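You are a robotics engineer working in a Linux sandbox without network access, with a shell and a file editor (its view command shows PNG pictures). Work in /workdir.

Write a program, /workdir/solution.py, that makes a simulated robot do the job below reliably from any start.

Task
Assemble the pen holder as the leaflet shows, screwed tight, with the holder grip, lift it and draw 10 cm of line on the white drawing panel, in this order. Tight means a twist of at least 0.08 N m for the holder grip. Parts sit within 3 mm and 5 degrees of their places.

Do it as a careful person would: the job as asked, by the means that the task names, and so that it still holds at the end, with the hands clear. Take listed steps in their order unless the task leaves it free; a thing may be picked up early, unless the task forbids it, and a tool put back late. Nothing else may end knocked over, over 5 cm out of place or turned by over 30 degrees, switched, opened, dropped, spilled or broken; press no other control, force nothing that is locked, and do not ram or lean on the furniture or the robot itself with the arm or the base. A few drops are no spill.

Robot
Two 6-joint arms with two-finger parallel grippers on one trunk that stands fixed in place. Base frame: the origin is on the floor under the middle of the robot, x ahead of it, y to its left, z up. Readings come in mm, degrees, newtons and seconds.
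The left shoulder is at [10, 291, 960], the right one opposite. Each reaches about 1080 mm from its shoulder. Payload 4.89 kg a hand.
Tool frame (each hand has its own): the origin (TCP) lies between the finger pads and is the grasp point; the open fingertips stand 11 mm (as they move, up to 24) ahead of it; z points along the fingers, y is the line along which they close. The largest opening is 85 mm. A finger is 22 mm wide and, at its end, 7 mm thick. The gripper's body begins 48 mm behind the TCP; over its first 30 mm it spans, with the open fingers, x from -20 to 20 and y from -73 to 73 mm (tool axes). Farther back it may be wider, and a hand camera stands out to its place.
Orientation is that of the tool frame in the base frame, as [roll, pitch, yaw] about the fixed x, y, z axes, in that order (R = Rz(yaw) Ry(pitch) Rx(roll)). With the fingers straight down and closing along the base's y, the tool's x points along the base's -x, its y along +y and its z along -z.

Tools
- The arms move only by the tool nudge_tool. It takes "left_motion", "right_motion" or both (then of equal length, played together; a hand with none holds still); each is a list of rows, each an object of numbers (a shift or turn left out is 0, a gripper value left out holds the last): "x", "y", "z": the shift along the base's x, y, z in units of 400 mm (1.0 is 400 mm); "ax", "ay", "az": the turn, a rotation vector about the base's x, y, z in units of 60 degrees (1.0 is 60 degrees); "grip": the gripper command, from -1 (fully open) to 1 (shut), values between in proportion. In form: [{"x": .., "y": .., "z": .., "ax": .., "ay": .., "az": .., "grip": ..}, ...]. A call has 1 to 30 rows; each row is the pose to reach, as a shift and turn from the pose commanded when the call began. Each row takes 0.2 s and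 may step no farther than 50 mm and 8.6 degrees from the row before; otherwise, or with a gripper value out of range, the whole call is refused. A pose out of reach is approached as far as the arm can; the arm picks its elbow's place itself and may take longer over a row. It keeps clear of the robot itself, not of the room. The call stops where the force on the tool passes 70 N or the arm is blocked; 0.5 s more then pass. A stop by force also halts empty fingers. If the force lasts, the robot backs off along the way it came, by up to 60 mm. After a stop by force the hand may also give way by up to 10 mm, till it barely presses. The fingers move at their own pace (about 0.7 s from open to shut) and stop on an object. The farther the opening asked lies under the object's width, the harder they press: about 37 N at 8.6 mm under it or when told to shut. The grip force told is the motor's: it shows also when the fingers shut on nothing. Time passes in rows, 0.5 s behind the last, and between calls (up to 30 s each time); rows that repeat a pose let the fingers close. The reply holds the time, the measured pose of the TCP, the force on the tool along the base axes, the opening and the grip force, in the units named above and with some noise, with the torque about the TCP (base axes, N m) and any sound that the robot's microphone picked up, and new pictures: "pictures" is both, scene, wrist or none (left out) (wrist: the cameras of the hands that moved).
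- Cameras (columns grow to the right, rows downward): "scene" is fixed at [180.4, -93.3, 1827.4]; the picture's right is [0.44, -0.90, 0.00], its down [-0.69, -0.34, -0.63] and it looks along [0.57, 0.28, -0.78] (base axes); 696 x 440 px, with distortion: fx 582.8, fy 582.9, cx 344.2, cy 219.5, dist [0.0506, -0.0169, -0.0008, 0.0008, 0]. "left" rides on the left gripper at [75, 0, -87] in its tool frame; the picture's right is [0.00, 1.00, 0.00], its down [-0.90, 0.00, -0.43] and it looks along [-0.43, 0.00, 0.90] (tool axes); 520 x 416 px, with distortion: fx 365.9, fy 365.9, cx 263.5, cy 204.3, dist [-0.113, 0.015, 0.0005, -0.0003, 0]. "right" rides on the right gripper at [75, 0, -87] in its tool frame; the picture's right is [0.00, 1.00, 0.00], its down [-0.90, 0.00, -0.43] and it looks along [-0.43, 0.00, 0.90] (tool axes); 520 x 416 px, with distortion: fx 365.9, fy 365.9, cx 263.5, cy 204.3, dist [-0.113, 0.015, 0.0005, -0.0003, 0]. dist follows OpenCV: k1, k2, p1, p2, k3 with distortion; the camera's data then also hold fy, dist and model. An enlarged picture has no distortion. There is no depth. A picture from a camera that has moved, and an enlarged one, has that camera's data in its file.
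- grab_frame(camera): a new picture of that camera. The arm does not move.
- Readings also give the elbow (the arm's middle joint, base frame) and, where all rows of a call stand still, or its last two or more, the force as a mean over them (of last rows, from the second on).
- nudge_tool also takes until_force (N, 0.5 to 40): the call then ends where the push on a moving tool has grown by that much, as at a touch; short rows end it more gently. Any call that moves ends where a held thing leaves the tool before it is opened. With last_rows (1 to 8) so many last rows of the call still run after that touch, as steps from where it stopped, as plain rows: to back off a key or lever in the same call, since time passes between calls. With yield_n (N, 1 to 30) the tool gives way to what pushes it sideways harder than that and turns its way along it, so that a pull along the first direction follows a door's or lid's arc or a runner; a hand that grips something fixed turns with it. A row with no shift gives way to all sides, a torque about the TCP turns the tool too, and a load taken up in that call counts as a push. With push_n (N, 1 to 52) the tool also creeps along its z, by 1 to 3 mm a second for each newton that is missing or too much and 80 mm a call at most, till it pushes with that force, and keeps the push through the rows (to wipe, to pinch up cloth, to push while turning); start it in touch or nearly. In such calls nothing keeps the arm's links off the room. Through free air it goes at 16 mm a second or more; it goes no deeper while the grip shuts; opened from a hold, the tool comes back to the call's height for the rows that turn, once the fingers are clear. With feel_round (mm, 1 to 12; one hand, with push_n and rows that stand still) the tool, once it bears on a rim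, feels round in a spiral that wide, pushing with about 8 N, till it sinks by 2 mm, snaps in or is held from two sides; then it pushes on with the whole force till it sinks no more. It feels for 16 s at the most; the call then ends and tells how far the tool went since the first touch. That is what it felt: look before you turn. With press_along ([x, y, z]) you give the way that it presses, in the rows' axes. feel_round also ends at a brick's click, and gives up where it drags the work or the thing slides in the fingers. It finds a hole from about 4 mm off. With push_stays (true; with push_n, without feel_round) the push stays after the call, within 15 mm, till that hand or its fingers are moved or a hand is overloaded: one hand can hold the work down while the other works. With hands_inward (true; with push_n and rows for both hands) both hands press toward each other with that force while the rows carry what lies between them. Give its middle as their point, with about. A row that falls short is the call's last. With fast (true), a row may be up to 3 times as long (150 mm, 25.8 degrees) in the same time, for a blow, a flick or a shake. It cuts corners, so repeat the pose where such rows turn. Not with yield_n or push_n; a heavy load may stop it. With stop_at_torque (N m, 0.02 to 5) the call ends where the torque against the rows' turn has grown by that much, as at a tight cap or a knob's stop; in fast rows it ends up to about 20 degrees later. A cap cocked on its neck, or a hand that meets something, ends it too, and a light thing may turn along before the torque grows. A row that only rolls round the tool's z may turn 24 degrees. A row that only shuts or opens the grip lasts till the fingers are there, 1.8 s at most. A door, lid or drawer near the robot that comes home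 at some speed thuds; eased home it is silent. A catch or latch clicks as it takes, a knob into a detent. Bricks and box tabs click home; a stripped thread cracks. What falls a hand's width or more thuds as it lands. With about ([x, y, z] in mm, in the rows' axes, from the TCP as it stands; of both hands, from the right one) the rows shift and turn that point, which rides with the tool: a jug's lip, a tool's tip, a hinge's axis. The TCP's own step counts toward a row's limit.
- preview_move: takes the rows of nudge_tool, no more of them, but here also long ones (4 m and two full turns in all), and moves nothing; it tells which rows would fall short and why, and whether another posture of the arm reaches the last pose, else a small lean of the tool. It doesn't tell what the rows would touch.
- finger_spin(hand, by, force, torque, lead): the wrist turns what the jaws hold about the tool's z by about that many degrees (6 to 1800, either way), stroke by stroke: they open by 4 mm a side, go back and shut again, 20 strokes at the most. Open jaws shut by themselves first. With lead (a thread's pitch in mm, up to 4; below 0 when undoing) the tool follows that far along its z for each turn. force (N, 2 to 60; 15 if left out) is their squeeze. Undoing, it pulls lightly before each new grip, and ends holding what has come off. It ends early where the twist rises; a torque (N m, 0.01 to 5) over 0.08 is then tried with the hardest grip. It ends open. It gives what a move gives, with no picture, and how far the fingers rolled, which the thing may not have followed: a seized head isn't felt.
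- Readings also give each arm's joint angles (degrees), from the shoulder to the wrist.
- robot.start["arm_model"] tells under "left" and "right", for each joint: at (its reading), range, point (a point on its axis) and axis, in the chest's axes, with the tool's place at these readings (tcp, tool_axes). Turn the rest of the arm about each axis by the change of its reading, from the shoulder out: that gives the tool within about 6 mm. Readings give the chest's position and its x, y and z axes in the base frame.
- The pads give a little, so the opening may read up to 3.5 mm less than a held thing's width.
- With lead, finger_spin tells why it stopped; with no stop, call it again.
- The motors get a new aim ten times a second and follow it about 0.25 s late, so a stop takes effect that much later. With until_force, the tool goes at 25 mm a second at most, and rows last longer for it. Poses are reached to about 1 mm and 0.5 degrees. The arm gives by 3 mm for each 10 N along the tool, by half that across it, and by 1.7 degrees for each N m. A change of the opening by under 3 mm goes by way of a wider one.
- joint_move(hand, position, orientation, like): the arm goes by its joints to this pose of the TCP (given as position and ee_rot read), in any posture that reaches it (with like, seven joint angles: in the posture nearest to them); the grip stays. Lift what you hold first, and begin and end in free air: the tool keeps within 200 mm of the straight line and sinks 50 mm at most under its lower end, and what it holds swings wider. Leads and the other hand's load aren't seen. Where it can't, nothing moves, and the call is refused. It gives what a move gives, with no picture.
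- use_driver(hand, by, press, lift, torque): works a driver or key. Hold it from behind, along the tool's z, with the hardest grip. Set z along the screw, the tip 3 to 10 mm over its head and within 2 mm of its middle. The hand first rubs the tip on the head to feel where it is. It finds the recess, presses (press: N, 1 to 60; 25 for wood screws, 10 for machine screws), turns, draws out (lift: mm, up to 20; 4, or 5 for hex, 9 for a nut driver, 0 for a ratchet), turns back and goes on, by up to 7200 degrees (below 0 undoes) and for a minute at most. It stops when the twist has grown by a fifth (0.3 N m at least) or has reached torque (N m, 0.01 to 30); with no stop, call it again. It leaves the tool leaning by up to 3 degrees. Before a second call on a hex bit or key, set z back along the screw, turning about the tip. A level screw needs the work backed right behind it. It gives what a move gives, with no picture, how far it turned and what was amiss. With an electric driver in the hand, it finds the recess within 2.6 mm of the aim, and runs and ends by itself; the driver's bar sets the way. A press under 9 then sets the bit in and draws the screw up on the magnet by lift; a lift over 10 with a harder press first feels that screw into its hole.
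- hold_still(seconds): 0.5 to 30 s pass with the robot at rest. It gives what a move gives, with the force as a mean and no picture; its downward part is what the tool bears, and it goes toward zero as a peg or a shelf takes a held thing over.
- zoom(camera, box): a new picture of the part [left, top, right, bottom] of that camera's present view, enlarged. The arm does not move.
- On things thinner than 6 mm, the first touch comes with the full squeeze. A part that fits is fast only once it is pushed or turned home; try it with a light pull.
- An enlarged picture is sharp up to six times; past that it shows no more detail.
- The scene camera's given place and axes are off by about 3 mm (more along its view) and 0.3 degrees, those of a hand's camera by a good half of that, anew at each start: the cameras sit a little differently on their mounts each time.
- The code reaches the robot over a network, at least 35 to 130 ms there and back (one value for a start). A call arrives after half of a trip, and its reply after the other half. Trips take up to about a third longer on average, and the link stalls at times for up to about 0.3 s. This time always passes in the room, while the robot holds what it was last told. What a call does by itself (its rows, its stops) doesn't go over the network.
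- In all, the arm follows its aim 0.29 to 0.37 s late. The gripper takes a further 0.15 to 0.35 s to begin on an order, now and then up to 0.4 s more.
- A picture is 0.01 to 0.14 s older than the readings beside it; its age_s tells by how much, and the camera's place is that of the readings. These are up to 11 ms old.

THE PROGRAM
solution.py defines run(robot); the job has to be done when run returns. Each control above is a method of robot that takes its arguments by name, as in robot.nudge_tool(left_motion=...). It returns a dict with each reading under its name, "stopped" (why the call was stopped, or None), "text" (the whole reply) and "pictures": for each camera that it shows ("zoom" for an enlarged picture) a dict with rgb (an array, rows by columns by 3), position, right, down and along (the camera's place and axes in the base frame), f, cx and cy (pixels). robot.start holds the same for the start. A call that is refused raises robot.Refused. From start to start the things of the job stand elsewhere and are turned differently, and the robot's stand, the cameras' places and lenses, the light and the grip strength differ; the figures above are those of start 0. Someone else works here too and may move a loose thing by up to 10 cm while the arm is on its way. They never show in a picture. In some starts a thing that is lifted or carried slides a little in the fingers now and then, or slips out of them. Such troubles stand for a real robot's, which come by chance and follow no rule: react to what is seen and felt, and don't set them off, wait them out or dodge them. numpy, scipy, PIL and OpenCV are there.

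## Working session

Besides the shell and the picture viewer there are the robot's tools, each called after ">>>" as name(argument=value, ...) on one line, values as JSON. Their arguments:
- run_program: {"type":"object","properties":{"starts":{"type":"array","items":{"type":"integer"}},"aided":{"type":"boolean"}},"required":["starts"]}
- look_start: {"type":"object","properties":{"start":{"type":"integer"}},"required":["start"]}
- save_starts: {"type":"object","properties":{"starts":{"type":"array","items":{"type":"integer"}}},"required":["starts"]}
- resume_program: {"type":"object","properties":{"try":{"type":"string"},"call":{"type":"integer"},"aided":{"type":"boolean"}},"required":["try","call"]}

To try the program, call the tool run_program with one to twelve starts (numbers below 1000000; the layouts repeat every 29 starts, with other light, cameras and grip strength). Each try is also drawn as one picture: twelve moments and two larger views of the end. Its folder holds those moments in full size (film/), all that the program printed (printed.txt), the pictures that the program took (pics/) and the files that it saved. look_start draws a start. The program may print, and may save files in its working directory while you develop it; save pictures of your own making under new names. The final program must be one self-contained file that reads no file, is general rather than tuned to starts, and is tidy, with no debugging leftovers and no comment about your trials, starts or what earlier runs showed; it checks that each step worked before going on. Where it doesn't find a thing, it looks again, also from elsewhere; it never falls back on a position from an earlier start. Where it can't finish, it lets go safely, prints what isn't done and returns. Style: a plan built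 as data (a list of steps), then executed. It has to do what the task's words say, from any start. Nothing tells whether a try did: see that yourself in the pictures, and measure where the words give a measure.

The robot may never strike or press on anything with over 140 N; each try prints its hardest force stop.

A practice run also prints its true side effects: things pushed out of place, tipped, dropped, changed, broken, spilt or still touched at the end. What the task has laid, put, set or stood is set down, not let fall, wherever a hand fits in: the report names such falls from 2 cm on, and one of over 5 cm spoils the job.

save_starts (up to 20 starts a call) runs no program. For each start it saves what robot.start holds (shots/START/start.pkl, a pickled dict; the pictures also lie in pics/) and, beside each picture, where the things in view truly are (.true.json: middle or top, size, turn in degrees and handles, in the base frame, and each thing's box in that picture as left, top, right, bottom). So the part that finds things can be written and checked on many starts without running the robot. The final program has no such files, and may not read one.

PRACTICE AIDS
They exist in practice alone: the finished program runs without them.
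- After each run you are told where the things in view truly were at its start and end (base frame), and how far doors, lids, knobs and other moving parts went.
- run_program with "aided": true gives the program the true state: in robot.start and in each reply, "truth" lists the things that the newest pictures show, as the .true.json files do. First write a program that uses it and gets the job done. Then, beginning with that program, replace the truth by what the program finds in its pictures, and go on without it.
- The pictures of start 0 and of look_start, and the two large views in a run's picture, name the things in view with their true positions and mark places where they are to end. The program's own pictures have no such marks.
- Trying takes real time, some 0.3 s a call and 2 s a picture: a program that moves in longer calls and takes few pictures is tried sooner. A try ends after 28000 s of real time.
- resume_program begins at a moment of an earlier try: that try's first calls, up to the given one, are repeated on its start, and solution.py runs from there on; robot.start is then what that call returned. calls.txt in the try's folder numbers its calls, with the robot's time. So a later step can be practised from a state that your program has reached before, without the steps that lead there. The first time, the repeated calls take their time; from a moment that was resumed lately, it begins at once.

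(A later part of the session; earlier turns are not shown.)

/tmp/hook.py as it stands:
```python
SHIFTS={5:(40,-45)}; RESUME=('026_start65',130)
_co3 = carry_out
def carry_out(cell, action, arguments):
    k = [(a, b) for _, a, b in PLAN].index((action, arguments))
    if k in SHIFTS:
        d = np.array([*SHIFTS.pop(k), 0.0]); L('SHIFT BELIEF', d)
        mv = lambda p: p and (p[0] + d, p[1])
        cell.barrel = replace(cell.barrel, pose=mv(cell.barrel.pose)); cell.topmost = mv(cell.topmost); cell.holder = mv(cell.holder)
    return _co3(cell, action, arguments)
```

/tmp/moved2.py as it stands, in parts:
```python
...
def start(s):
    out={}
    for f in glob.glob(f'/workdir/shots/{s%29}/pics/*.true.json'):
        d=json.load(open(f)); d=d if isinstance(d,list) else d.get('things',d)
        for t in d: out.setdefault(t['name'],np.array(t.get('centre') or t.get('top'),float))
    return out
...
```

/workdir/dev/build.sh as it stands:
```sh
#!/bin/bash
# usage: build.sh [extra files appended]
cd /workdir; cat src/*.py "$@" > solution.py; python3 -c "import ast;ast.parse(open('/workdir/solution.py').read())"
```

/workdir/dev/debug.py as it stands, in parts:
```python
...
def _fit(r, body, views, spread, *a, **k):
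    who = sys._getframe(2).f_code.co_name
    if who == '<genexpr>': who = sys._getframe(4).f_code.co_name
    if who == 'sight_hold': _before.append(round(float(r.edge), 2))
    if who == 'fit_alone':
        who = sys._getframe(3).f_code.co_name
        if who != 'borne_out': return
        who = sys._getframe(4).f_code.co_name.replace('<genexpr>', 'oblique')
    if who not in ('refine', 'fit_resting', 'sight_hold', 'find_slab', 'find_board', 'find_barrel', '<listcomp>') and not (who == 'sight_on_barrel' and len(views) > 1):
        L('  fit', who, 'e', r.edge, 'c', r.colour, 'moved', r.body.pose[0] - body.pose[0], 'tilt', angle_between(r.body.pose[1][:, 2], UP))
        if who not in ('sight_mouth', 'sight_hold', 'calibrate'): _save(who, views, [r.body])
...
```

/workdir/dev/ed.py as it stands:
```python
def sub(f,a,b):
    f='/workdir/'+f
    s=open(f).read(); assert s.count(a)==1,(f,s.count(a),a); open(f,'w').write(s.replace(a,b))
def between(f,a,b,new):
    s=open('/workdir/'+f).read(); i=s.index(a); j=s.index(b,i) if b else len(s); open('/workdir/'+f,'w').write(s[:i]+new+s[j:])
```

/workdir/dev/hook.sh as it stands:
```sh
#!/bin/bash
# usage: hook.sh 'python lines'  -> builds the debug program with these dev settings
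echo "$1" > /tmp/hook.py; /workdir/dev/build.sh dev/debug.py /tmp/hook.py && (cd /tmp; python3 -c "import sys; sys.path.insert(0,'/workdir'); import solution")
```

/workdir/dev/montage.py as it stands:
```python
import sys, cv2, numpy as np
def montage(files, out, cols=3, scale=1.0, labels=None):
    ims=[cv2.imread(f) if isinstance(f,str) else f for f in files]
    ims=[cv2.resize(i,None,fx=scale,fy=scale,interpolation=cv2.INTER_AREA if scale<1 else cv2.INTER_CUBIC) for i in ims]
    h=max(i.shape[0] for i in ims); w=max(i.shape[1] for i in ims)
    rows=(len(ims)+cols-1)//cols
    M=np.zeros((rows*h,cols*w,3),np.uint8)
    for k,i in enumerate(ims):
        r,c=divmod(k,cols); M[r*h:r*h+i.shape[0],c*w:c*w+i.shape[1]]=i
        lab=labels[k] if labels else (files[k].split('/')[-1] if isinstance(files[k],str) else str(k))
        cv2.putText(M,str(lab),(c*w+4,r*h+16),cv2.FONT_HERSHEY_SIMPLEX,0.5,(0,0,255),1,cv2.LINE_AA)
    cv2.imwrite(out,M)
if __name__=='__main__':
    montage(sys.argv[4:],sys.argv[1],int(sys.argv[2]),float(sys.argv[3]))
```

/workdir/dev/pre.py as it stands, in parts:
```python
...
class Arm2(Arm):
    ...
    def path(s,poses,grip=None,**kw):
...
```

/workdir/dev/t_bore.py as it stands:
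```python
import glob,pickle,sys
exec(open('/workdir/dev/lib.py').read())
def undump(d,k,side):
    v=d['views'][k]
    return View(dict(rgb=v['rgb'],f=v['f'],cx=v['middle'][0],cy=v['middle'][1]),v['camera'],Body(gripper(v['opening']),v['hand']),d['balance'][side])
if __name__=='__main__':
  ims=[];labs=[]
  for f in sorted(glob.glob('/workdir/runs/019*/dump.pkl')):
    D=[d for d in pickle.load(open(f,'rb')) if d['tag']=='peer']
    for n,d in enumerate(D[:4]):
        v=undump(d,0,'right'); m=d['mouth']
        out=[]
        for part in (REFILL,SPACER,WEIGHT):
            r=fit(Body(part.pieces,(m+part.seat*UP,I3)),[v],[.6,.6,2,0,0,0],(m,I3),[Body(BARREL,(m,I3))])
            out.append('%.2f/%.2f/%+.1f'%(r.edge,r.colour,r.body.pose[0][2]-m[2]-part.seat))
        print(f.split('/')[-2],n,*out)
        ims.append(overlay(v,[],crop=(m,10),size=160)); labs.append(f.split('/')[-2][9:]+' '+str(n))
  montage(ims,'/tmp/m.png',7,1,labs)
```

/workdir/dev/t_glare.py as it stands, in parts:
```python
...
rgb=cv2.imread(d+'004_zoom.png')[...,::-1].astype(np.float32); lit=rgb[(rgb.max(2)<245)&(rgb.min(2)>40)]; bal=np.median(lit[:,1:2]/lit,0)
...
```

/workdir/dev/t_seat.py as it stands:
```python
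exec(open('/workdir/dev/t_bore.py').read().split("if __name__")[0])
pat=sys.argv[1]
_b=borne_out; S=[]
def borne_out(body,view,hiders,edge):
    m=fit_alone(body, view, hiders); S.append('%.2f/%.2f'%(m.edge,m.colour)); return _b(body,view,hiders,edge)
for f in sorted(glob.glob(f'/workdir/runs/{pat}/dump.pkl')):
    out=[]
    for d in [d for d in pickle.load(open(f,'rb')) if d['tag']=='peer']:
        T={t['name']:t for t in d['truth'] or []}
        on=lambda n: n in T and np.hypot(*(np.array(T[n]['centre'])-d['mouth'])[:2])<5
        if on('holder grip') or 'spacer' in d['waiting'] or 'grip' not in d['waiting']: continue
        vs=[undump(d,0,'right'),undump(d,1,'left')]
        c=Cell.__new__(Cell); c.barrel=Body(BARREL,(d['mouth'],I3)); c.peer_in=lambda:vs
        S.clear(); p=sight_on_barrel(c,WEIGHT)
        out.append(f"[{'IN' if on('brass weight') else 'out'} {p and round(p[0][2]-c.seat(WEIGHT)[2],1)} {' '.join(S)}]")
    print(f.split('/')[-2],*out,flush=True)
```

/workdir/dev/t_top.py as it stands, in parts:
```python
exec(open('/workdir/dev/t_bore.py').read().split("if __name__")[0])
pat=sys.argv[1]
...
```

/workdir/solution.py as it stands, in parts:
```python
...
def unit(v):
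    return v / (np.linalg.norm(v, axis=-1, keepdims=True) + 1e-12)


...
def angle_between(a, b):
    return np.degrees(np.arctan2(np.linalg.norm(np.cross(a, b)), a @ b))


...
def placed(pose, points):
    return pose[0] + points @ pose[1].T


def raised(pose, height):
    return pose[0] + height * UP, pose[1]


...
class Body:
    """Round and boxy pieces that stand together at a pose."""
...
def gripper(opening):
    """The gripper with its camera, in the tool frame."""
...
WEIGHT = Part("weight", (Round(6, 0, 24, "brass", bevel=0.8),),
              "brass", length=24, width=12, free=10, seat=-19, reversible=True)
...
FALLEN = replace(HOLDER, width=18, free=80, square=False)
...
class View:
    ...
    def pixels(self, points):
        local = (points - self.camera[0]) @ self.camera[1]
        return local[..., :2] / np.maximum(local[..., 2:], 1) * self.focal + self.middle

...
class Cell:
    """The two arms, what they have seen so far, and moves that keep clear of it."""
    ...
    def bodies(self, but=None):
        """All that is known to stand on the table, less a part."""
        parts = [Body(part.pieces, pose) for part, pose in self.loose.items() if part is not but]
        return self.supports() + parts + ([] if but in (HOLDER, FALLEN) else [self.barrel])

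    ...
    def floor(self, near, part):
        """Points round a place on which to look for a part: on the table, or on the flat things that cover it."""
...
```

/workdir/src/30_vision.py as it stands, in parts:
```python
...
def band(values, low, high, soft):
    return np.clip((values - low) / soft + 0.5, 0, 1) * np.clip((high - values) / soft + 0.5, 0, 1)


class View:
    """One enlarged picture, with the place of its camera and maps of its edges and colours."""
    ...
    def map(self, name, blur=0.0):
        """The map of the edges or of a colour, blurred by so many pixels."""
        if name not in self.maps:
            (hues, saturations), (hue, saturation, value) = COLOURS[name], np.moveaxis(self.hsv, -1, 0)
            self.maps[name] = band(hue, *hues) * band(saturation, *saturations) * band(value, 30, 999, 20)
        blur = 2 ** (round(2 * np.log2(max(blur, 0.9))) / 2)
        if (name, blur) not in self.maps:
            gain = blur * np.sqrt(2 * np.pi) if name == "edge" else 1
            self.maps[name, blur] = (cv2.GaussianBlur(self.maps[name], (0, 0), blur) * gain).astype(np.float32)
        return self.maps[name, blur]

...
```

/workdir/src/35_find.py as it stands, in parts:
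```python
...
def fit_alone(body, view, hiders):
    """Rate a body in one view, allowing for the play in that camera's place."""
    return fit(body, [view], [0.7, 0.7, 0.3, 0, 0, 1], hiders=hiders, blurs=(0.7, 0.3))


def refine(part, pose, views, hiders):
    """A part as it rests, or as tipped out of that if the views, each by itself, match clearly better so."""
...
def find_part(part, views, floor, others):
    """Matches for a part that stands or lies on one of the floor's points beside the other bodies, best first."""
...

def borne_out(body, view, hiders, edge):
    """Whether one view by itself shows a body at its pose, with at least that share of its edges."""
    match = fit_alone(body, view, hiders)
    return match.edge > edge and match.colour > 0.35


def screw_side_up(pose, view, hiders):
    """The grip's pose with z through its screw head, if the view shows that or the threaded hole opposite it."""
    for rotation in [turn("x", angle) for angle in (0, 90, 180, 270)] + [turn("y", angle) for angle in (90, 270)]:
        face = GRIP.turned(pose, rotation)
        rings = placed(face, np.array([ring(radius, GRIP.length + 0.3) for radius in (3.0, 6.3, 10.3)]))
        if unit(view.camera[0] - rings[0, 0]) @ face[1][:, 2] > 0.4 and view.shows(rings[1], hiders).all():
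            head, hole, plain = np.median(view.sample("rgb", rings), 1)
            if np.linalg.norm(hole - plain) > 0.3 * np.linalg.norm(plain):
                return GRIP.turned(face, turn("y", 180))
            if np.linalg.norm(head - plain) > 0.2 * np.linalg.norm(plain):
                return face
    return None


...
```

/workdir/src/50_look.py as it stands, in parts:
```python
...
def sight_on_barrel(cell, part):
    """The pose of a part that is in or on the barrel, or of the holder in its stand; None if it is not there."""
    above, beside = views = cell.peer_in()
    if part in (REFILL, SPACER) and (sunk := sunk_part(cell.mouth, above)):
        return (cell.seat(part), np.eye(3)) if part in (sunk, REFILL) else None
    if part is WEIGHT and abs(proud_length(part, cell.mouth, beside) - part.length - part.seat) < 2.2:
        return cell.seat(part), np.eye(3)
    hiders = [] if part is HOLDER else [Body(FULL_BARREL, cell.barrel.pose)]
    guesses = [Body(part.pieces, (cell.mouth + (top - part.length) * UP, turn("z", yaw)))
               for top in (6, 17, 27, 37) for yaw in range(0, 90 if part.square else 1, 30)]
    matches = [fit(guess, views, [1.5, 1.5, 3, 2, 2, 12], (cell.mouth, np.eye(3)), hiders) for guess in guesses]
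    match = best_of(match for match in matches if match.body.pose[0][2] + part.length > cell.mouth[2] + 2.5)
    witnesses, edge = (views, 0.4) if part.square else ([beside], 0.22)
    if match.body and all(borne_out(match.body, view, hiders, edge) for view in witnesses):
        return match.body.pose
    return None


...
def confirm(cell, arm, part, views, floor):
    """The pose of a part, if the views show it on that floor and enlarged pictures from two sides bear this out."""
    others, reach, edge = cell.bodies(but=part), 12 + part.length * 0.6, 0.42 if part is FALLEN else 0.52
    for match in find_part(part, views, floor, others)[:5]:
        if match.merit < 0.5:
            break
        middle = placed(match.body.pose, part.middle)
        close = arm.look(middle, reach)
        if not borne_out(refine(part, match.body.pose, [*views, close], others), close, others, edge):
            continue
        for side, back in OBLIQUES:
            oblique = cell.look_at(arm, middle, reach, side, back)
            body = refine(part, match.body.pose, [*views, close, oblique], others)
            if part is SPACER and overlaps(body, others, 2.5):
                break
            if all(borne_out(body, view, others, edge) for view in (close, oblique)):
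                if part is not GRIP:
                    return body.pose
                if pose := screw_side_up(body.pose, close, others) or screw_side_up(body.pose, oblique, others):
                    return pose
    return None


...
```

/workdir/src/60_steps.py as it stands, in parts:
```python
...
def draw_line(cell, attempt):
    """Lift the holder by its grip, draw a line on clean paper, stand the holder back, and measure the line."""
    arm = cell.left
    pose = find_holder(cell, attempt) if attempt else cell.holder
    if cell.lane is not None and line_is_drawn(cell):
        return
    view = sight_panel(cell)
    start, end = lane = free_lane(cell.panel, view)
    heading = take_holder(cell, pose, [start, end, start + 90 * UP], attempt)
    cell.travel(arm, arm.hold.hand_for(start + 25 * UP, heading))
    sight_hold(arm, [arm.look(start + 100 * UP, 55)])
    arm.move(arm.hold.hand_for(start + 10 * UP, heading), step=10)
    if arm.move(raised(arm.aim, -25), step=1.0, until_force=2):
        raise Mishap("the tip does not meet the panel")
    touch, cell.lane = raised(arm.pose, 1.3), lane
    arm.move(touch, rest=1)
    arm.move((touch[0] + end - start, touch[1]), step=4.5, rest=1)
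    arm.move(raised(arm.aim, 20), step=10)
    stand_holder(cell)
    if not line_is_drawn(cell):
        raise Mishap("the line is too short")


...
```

```bash
cd /workdir && cat > /tmp/e6.py <<'E'
import sys; sys.path.insert(0,'/workdir/dev')
from ed import *
sub('src/30_vision.py','''            self.maps[name] = band(hue, *hues)''','''            if name == "brass":  # Polished brass burns out to a pale yellow.
                saturation = saturation + 0.28 * (self.rgb[..., :2].min(2) > 248)
            self.maps[name] = band(hue, *hues)''')
between('src/35_find.py','def borne_out','def screw_side_up','''def borne_out(body, views, hiders, edge):
    """Whether each view by itself shows at least that share of a body's edges, and one of them its colour."""
    matches = [fit_alone(body, view, hiders) for view in views]
    return min(match.edge for match in matches) > edge and max(match.colour for match in matches) > 0.35


''')
sub('src/50_look.py','''    if match.body and all(borne_out(match.body, view, hiders, edge) for view in witnesses):
        return match.body.pose
    return None
''','''    return match.body.pose if match.body and borne_out(match.body, witnesses, hiders, edge) else None
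''')
sub('src/50_look.py','0.42 if part is FALLEN else 0.52','0.42 if part is FALLEN else 0.55')
sub('src/50_look.py','''        if not borne_out(refine(part, match.body.pose, [*views, close], others), close, others, edge):
            continue
''','''        if fit_alone(refine(part, match.body.pose, [*views, close], others), close, others).edge < edge:
            continue
''')
sub('src/50_look.py','''            if all(borne_out(body, view, others, edge) for view in (close, oblique)):
''','''            apart = angle_between(close.camera[0] - middle, oblique.camera[0] - middle)
            if apart > 15 and borne_out(body, [close, oblique], others, edge):
''')
sub('src/60_steps.py','raised(arm.pose, 1.3)','raised(arm.pose, 0.5)')
sub('dev/debug.py','''        if who != 'borne_out': return
        who = sys._getframe(4).f_code.co_name.replace('<genexpr>', 'oblique')''','''        if who not in ('borne_out', 'confirm'): return
        if who == 'borne_out': who = sys._getframe(4).f_code.co_name.replace('confirm', 'oblique')''')
E
python3 /tmp/e6.py && dev/build.sh && python3 dev/t_glare.py; cat > dev/t_reg.py <<'E'
import importlib.util,pickle,sys,glob,numpy as np
def load(p,n):
    sp=importlib.util.spec_from_file_location(n,p); m=importlib.util.module_from_spec(sp); sys.modules[n]=m; sp.loader.exec_module(m); return m
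A,B=load('/tmp/final_v1.py','A'),load('/workdir/solution.py','B')
class R: start=pickle.load(open('/workdir/shots/7/start.pkl','rb'))
for f in sorted(glob.glob(f'/workdir/runs/{sys.argv[1]}/dump.pkl')):
    D=[d for d in pickle.load(open(f,'rb')) if d['tag']=='pair' and d['waiting'] and 'weight' in d['waiting']]
    for d in D[2:3]:
        T=[t for t in d['truth'] or [] if 'weight' in t['name']]; out=[]
        for S in (A,B):
            vs=[S.View(dict(rgb=v['rgb'],f=v['f'],cx=v['middle'][0],cy=v['middle'][1]),v['camera'],S.Body(S.gripper(v['opening']),v['hand']),d['balance']['right']) for v in d['views']]
            c=S.Cell(R); c.barrel=S.Body(S.BARREL,(d['mouth'],np.eye(3))); c.board=S.Body(S.BOARD,d['board'])
            ms=S.find_part(S.WEIGHT,vs,c.floor(d['spot'],S.WEIGHT),c.bodies())
            err=lambda m: np.linalg.norm(S.placed(m.body.pose,S.WEIGHT.middle)-T[0]['centre']) if T else -1
            out.append('%.1f %.2f/%.2f next %.2f area %.3f'%(err(ms[0]),ms[0].edge,ms[0].colour,max([m.merit for m in ms if err(m)>4],default=0),vs[0].map('brass').mean()) if ms else 'none')
        print(f.split('/')[-2],' | '.join(out),flush=True)
E
(python3 dev/t_reg.py '02[14]_*' > /tmp/a.txt & python3 dev/t_reg.py '02[678]_*' > /tmp/b.txt; wait); cat /tmp/a.txt /tmp/b.txt
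```

```text
[630.5 -59.4 914.4] 0 0.67 0.75
   091 0.80/0.69/0   092 0.80/0.69/0   094 0.75/0.77/0   097 0.70/0.78/0   101 0.72/0.81/0   102 0.71/0.81/0   104 0.77/0.79/0   107 0.72/0.78/0   109 0.71/0.81/0
[633.  -54.6 907.9] 90 0.29 0.48
   091 0.62/0.71/134   092 0.52/0.68/134   094 0.15/0.51/89   097 0.25/0.38/89   101 0.54/0.83/89   102 0.53/0.83/89   104 0.19/0.45/89   107 0.28/0.36/89   109 0.53/0.82/89
[633.2 -54.6 907.8] 90 0.27 0.48
   091 0.54/0.72/133   092 0.51/0.66/133   094 0.16/0.59/89   097 0.25/0.38/89   101 0.54/0.83/89   102 0.53/0.83/89   104 0.18/0.46/89   107 0.27/0.36/89   109 0.53/0.82/89
('143', '145') [476.1  91.3 891.8] 0 0.68 0.51 
('143', '145') [473.5  96.2 886. ] 90 0.17 0.29 
('143', '145') [480.2  88.6 886.4] 90 0.15 0.32 
('147', '149') [476.3  91.1 892.1] 0 0.66 0.66 close 0.87/0.75
('147', '149') [482.2  88.9 886. ] 90 0.23 0.38 close 0.32/0.35
('147', '149') [474.1  85.7 886. ] 90 0.19 0.27 close 0.23/0.48
('157', '159') [476.4  91.4 892. ] 0 0.73 0.64 close 0.79/0.63
('157', '159') [474.2  92.3 886.2] 90 0.19 0.40 close 0.56/0.69
('157', '159') [479.4  90.2 885.8] 90 0.14 0.42 close 0.46/0.71
('231', '234') [476.5  91.2 892. ] 0 0.68 0.61 close 0.87/0.75
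('231', '234') [482.5  88.5 885.9] 90 0.20 0.33 close 0.32/0.35
('231', '234') [478.4  96.3 886. ] 90 0.20 0.27 close 0.28/0.47
021_start0 0.9 0.66/0.78 next 0.50 area 0.004 | 0.9 0.66/0.78 next 0.50 area 0.004
021_start1 0.3 0.65/0.84 next 0.53 area 0.002 | 0.3 0.65/0.84 next 0.53 area 0.002
021_start10 0.6 0.68/0.49 next 0.41 area 0.005 | 0.6 0.68/0.72 next 0.45 area 0.005
021_start16 none | none
021_start2 0.9 0.67/0.77 next 0.47 area 0.002 | 0.9 0.67/0.77 next 0.47 area 0.002
021_start27 none | none
021_start3 0.4 0.65/0.49 next 0.57 area 0.001 | 0.4 0.65/0.65 next 0.57 area 0.001
021_start4 0.7 0.70/0.61 next 0.43 area 0.002 | 0.7 0.70/0.64 next 0.43 area 0.002
021_start5 0.6 0.72/0.77 next 0.55 area 0.004 | 0.6 0.72/0.77 next 0.55 area 0.004
021_start6 1.3 0.66/0.53 next 0.45 area 0.002 | 1.3 0.66/0.75 next 0.49 area 0.002
021_start8 1.0 0.65/0.55 next 0.39 area 0.002 | 1.0 0.65/0.72 next 0.42 area 0.002
021_start9 0.9 0.68/0.47 next 0.45 area 0.001 | 0.9 0.68/0.47 next 0.45 area 0.001
024_start69 none | none
024_start70 1.0 0.68/0.46 next 0.50 area 0.001 | 1.0 0.68/0.46 next 0.50 area 0.001
024_start71 1.0 0.64/0.57 next 0.45 area 0.002 | 1.0 0.64/0.58 next 0.45 area 0.002
024_start72 0.7 0.72/0.57 next 0.57 area 0.001 | 0.7 0.72/0.74 next 0.57 area 0.002
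024_start75 0.3 0.66/0.80 next 0.54 area 0.002 | 0.3 0.66/0.80 next 0.54 area 0.002
024_start76 0.6 0.69/0.78 next 0.50 area 0.003 | 0.6 0.69/0.78 next 0.50 area 0.003
024_start78 1.1 0.60/0.81 next 0.48 area 0.002 | 1.1 0.60/0.81 next 0.48 area 0.002
024_start80 0.7 0.74/0.71 next 0.64 area 0.011 | 0.7 0.74/0.71 next 0.64 area 0.015
024_start81 1.2 0.72/0.49 next 0.44 area 0.002 | 1.2 0.72/0.77 next 0.50 area 0.002
026_start65 1.1 0.60/0.46 next 0.41 area 0.000 | 1.1 0.60/0.46 next 0.41 area 0.000
026_start69 none | none
026_start73 0.7 0.69/0.84 next 0.65 area 0.002 | 0.7 0.69/0.84 next 0.65 area 0.002
026_start77 0.7 0.67/0.77 next 0.59 area 0.002 | 0.7 0.67/0.78 next 0.59 area 0.002
026_start79 0.8 0.69/0.76 next 0.52 area 0.002 | 0.8 0.69/0.76 next 0.52 area 0.002
026_start82 1.0 0.67/0.79 next 0.55 area 0.002 | 1.0 0.67/0.79 next 0.55 area 0.002
026_start83 0.8 0.64/0.40 next 0.40 area 0.001 | 0.8 0.64/0.40 next 0.40 area 0.001
026_start84 0.8 0.67/0.48 next 0.41 area 0.000 | 0.8 0.67/0.48 next 0.41 area 0.000
026_start86 0.9 0.70/0.27 next 0.35 area 0.001 | 0.9 0.70/0.27 next 0.35 area 0.001
027_start40 none | none
027_start41 0.6 0.72/0.76 next 0.52 area 0.002 | 0.6 0.72/0.76 next 0.52 area 0.002
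027_start42 1.1 0.67/0.52 next 0.48 area 0.001 | 1.1 0.67/0.53 next 0.48 area 0.001
027_start43 1.1 0.65/0.76 next 0.47 area 0.002 | 1.1 0.65/0.76 next 0.47 area 0.002
028_start44 0.8 0.66/0.81 next 0.58 area 0.002 | 0.8 0.66/0.81 next 0.58 area 0.002
028_start45 1.0 0.71/0.71 next 0.68 area 0.002 | 1.0 0.71/0.71 next 0.68 area 0.002
028_start46 0.2 0.62/0.82 next 0.48 area 0.002 | 0.2 0.62/0.82 next 0.48 area 0.002
028_start47 1.2 0.66/0.78 next 0.52 area 0.002 | 1.2 0.66/0.78 next 0.52 area 0.002
028_start48 0.5 0.68/0.61 next 0.74 area 0.002 | 0.5 0.68/0.61 next 0.74 area 0.002
028_start49 0.8 0.65/0.54 next 0.51 area 0.007 | 0.8 0.65/0.81 next 0.51 area 0.008
028_start50 1.0 0.72/0.78 next 0.50 area 0.002 | 1.0 0.72/0.78 next 0.50 area 0.002
028_start51 0.3 0.68/0.72 next 0.42 area 0.002 | 0.3 0.68/0.72 next 0.42 area 0.002
```

```bash
cd /workdir && cat > /tmp/hs.py <<'E'
import sys,pickle,glob,numpy as np,cv2
sys.path.insert(0,'/workdir'); sys.path.insert(0,'/workdir/dev')
import solution as S
from montage import montage
ims=[];labs=[]
for r in ('026_start86','026_start83','026_start65','026_start84','024_start70','021_start9','027_start42','026_start79'):
    d=[d for d in pickle.load(open(f'/workdir/runs/{r}/dump.pkl','rb')) if d['tag']=='pair'][2]
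    c=np.array([t for t in d['truth'] if 'weight' in t['name']][0]['centre'])
    for v in d['views']:
        V=S.View(dict(rgb=v['rgb'],f=v['f'],cx=v['middle'][0],cy=v['middle'][1]),v['camera'],S.Body(S.gripper(v['opening']),v['hand']),d['balance']['right'])
        x,y=V.pixels(c).round().astype(int); tx,ty=V.pixels(c+[0,0,12]).round().astype(int)
        e=S.unit((V.camera[0]-c)*[1,1,0]); fx,fy=V.pixels(c+6*e-[0,0,3]).round().astype(int)
        print(r,'top',V.rgb[ty,tx],V.hsv[ty,tx].round(2),'flank',V.rgb[fy,fx],V.hsv[fy,fx].round(2),'wood',V.hsv[y,x+25].round(2))
        ims.append(np.hstack([v['rgb'][y-20:y+20,x-20:x+20,::-1],np.dstack([(255*V.map('brass',0)[y-20:y+20,x-20:x+20]).astype(np.uint8)]*3)])); labs.append(r[9:])
montage(ims,'/tmp/m.png',4,4,labs)
E
python3 /tmp/hs.py
```

```text
026_start86 top [209. 205. 132.] [ 50.63   0.32 216.23] flank [123.  88.  39.] [ 31.97   0.66 127.26] wood [ 30.63   0.35 178.48]
026_start86 top [213. 203. 111.] [ 48.87   0.44 221.65] flank [109.  80.  37.] [ 32.38   0.64 111.72] wood [ 30.56   0.31 186.23]
026_start83 top [242. 246. 155.] [ 48.26   0.38 265.03] flank [136. 106.  53.] [ 31.94   0.62 148.61] wood [ 31.81   0.36 194.47]
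026_start83 top [245. 238. 129.] [ 46.02   0.49 268.29] flank [90. 69. 33.] [31.76  0.65 98.77] wood [ 31.51   0.37 187.19]
026_start65 top [223. 227. 175.] [4.0780e+01 1.9000e-01 2.4167e+02] flank [98. 82. 48.] [ 32.31   0.47 108.9 ] wood [ 31.67   0.36 175.95]
026_start65 top [201. 170.  62.] [ 40.72   0.68 217.43] flank [84. 65. 30.] [32.63  0.62 90.74] wood [ 33.07   0.35 150.58]
026_start84 top [239. 242. 173.] [ 46.53   0.29 258.37] flank [130. 102.  56.] [ 31.24   0.57 141.99] wood [ 31.51   0.34 197.07]
026_start84 top [229. 193.  78.] [ 40.02   0.67 247.75] flank [107.  77.  27.] [ 33.02   0.74 115.9 ] wood [ 32.48   0.35 175.  ]
024_start70 top [239. 237. 223.] [3.4995e+02 7.0000e-02 2.5602e+02] flank [138. 111.  67.] [ 31.34   0.52 145.72] wood [ 32.02   0.4  163.52]
024_start70 top [239. 209.  95.] [ 41.55   0.6  256.81] flank [122.  86.  31.] [ 32.68   0.75 129.59] wood [2.1590e+01 1.3000e-01 1.8908e+02]
021_start9 top [235. 233. 221.] [1.7810e+01 1.5000e-01 2.5925e+02] flank [127.  98.  52.] [ 31.48   0.63 140.01] wood [ 30.29   0.33 192.89]
021_start9 top [235. 211. 108.] [ 40.96   0.58 259.64] flank [120.  90.  39.] [ 32.57   0.7  131.65] wood [ 30.75   0.34 187.08]
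027_start42 top [245. 251. 175.] [ 44.14   0.36 277.01] flank [137. 118.  75.] [ 32.04   0.51 155.34] wood [ 30.7    0.36 200.25]
027_start42 top [233. 209.  89.] [ 40.97   0.66 263.32] flank [73. 60. 28.] [35.21  0.65 84.24] wood [ 29.48   0.33 166.45]
026_start79 top [255. 214.  87.] [ 41.2    0.65 268.54] flank [151. 117.  65.] [ 31.96   0.57 157.47] wood [ 30.     0.38 203.37]
026_start79 top [253. 206.  82.] [ 39.66   0.67 266.58] flank [103.  81.  45.] [ 31.9    0.54 112.82] wood [ 30.85   0.39 170.89]
```

View /tmp/m.png

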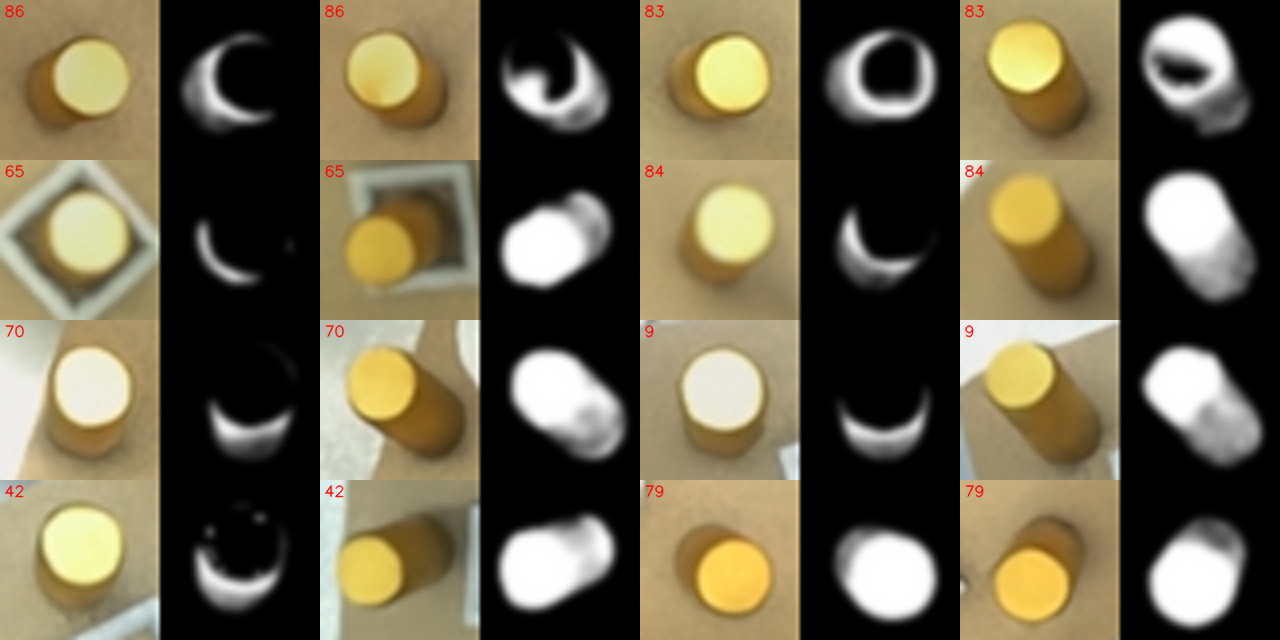

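```bash
cd /workdir && cat > /tmp/e7.py <<'E'
import sys; sys.path.insert(0,'/workdir/dev')
from ed import *
between('src/10_head.py','# Hue and saturation','COLOUR_WEIGHT','''# The materials' ranges of hue and saturation, each as (lowest, highest, softness). Brass glares pale yellow.
COLOURS = {
    "blue": [((208, 238, 10), (0.45, 2, 0.2))],
    "purple": [((255, 300, 10), (0.3, 2, 0.2))],
    "orange": [((18, 37, 6), (0.54, 2, 0.12))],
    "brass": [((32, 62, 5), (0.48, 2, 0.1)), ((41, 62, 4), (0.25, 2, 0.1))],
    "wood": [((23, 42, 6), (0.2, 0.48, 0.1))],
    "white": [((-99, 999, 1), (-1, 0.2, 0.1))],
}
''')
between('src/30_vision.py','            (hues, saturations), (hue','        blur = 2 **','''            hue, saturation, value = np.moveaxis(self.hsv, -1, 0)
            tints = [band(hue, *hues) * band(saturation, *saturations) for hues, saturations in COLOURS[name]]
            self.maps[name] = np.max(tints, 0) * band(value, 30, 999, 20)
''')
E
python3 /tmp/e7.py && dev/build.sh && python3 dev/t_glare.py | grep -v "^  " ;(python3 dev/t_reg.py '02[14]_*' > /tmp/a.txt & python3 dev/t_reg.py '02[678]_*' > /tmp/b.txt; wait); cat /tmp/a.txt /tmp/b.txt | grep -v none | awk '{print $1,$2,$3,$5,$7,"->",$9,$10,$12,$14}' | paste - - ; python3 dev/t_seat.py '02[68]_*' | paste - - -
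```

```text
[630.5 -59.4 914.4] 0 0.67 0.75
[633.  -54.6 907.9] 90 0.29 0.48
[633.2 -54.6 907.8] 90 0.27 0.48
('143', '145') [476.1  91.3 891.8] 0 0.68 0.46 
('143', '145') [477.4  88.9 886.1] 90 0.17 0.33 
('143', '145') [471.3  89.8 886.1] 90 0.18 0.29 
('147', '149') [476.3  91.1 892.1] 0 0.66 0.73 close 0.87/0.77
('147', '149') [481.7  89.3 886.3] 90 0.22 0.45 close 0.32/0.36
('147', '149') [474.2  85.9 886. ] 90 0.19 0.32 close 0.23/0.50
('157', '159') [476.4  91.4 892. ] 0 0.73 0.73 close 0.79/0.50
('157', '159') [474.4  92.2 886.1] 90 0.19 0.46 close 0.68/0.58
('157', '159') [478.8  90.8 885.8] 90 0.16 0.49 close 0.56/0.62
('231', '234') [476.5  91.2 892. ] 0 0.68 0.74 close 0.87/0.77
('231', '234') [478.5  90.4 885.7] 90 0.21 0.48 close 0.23/0.49
('231', '234') [478.4  96.3 886. ] 90 0.20 0.42 close 0.28/0.49
021_start0 0.9 0.66/0.78 0.50 0.004 -> 0.9 0.66/0.78 0.50 0.004	021_start1 0.3 0.65/0.84 0.53 0.002 -> 0.3 0.65/0.84 0.53 0.002
021_start10 0.6 0.68/0.49 0.41 0.005 -> 0.6 0.68/0.67 0.44 0.005	021_start2 0.9 0.67/0.77 0.47 0.002 -> 0.9 0.67/0.77 0.47 0.002
021_start3 0.4 0.65/0.49 0.57 0.001 -> 0.4 0.65/0.67 0.57 0.002	021_start4 0.7 0.70/0.61 0.43 0.002 -> 0.8 0.70/0.73 0.44 0.002
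021_start5 0.6 0.72/0.77 0.55 0.004 -> 0.6 0.72/0.77 0.55 0.004	021_start6 1.3 0.66/0.53 0.45 0.002 -> 1.3 0.66/0.76 0.49 0.002
021_start8 1.0 0.65/0.55 0.39 0.002 -> 1.0 0.65/0.72 0.41 0.002	021_start9 0.9 0.68/0.47 0.45 0.001 -> 0.9 0.68/0.47 0.44 0.001
024_start70 1.0 0.68/0.46 0.50 0.001 -> 1.0 0.68/0.46 0.50 0.001	024_start71 1.0 0.64/0.57 0.45 0.002 -> 1.1 0.64/0.81 0.51 0.003
024_start72 0.7 0.72/0.57 0.57 0.001 -> 0.7 0.72/0.74 0.57 0.002	024_start75 0.3 0.66/0.80 0.54 0.002 -> 0.3 0.66/0.80 0.54 0.002
024_start76 0.6 0.69/0.78 0.50 0.003 -> 0.6 0.69/0.78 0.50 0.003	024_start78 1.1 0.60/0.81 0.48 0.002 -> 1.1 0.60/0.83 0.49 0.002
024_start80 0.7 0.74/0.71 0.64 0.011 -> 0.7 0.74/0.71 0.64 0.012	024_start81 1.2 0.72/0.49 0.44 0.002 -> 1.2 0.72/0.75 0.49 0.002
026_start65 1.1 0.60/0.46 0.41 0.000 -> 1.1 0.60/0.49 0.42 0.001	026_start73 0.7 0.69/0.84 0.65 0.002 -> 0.6 0.69/0.84 0.65 0.002
026_start77 0.7 0.67/0.77 0.59 0.002 -> 0.7 0.67/0.80 0.60 0.002	026_start79 0.8 0.69/0.76 0.52 0.002 -> 0.8 0.69/0.76 0.52 0.002
026_start82 1.0 0.67/0.79 0.55 0.002 -> 1.0 0.67/0.79 0.55 0.002	026_start83 0.8 0.64/0.40 0.40 0.001 -> 0.8 0.64/0.73 0.47 0.002
026_start84 0.8 0.67/0.48 0.41 0.000 -> 0.8 0.67/0.71 0.48 0.002	026_start86 0.9 0.70/0.27 0.35 0.001 -> 0.9 0.70/0.73 0.46 0.002
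027_start41 0.6 0.72/0.76 0.52 0.002 -> 0.6 0.72/0.76 0.52 0.002	027_start42 1.1 0.67/0.52 0.48 0.001 -> 1.1 0.67/0.73 0.53 0.002
027_start43 1.1 0.65/0.76 0.47 0.002 -> 1.1 0.65/0.76 0.47 0.002	028_start44 0.8 0.66/0.81 0.58 0.002 -> 0.8 0.66/0.81 0.58 0.002
028_start45 1.0 0.71/0.71 0.68 0.002 -> 1.0 0.71/0.72 0.68 0.002	028_start46 0.2 0.62/0.82 0.48 0.002 -> 0.2 0.62/0.82 0.48 0.002
028_start47 1.2 0.66/0.78 0.52 0.002 -> 1.2 0.66/0.78 0.52 0.002	028_start48 0.5 0.68/0.61 0.74 0.002 -> 0.5 0.68/0.72 0.74 0.002
028_start49 0.8 0.65/0.54 0.51 0.007 -> 0.8 0.65/0.83 0.51 0.008	028_start50 1.0 0.72/0.78 0.50 0.002 -> 1.0 0.72/0.78 0.50 0.002
028_start51 0.3 0.68/0.72 0.42 0.002 -> 0.3 0.68/0.72 0.42 0.002	
026_start65 [IN 0.0 ]	026_start69 [IN 0.0 ]	026_start73 [IN 0.0 ]
026_start77 [IN 0.0 ]	026_start79 [IN 0.0 ]	026_start82 [IN 0.0 ]
026_start83 [IN 0.0 ]	026_start84 [IN 0.0 ]	026_start86 [IN 0.0 ]
028_start44 [IN 0.0 ] [IN 0.0 ]		Traceback (most recent call last):
  File "/workdir/dev/t_seat.py", line 14, in <module>
    S.clear(); p=sight_on_barrel(c,WEIGHT)
                 ~~~~~~~~~~~~~~~^^^^^^^^^^
  File "<string>", line 1156, in sight_on_barrel
  File "/workdir/dev/t_seat.py", line 5, in borne_out
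    m=fit_alone(body, view, hiders); S.append('%.2f/%.2f'%(m.edge,m.colour)); return _b(body,view,hiders,edge)
  File "<string>", line 682, in fit_alone
  File "<string>", line 609, in fit
  File "<string>", line 549, in __init__
AttributeError: 'list' object has no attribute 'camera'
```

```bash
cd /workdir && sed -i 's/m=fit_alone(body, view, hiders); S.append/m=fit_alone(body, view[0], hiders); S.append/' dev/t_seat.py && python3 dev/t_seat.py '028_*' | paste - - ; dev/hook.sh ""
```

```text
028_start44 [IN 0.0 ] [IN 0.0 ]	028_start45 [IN 0.0 ] [out None 0.32/0.00] [out None 0.34/0.00]
028_start46 [IN 0.0 ]	028_start47 [out None 0.18/0.00] [out None 0.18/0.00] [out None 0.18/0.00] [out None 0.16/0.00] [out None 0.30/0.00] [IN 0.0 ]
028_start48 [IN 0.0 ]	028_start49 [IN 0.0 ]
028_start50 [out None 0.40/0.00] [IN 0.0 ] [IN 0.0 ] [IN 0.0 ] [IN 0.0 ] [IN 0.0 ] [IN 0.0 ] [IN 0.0 ] [IN 0.0 ] [IN 0.0 ]	028_start51 [IN 0.0 ] [IN 0.0 ]
```

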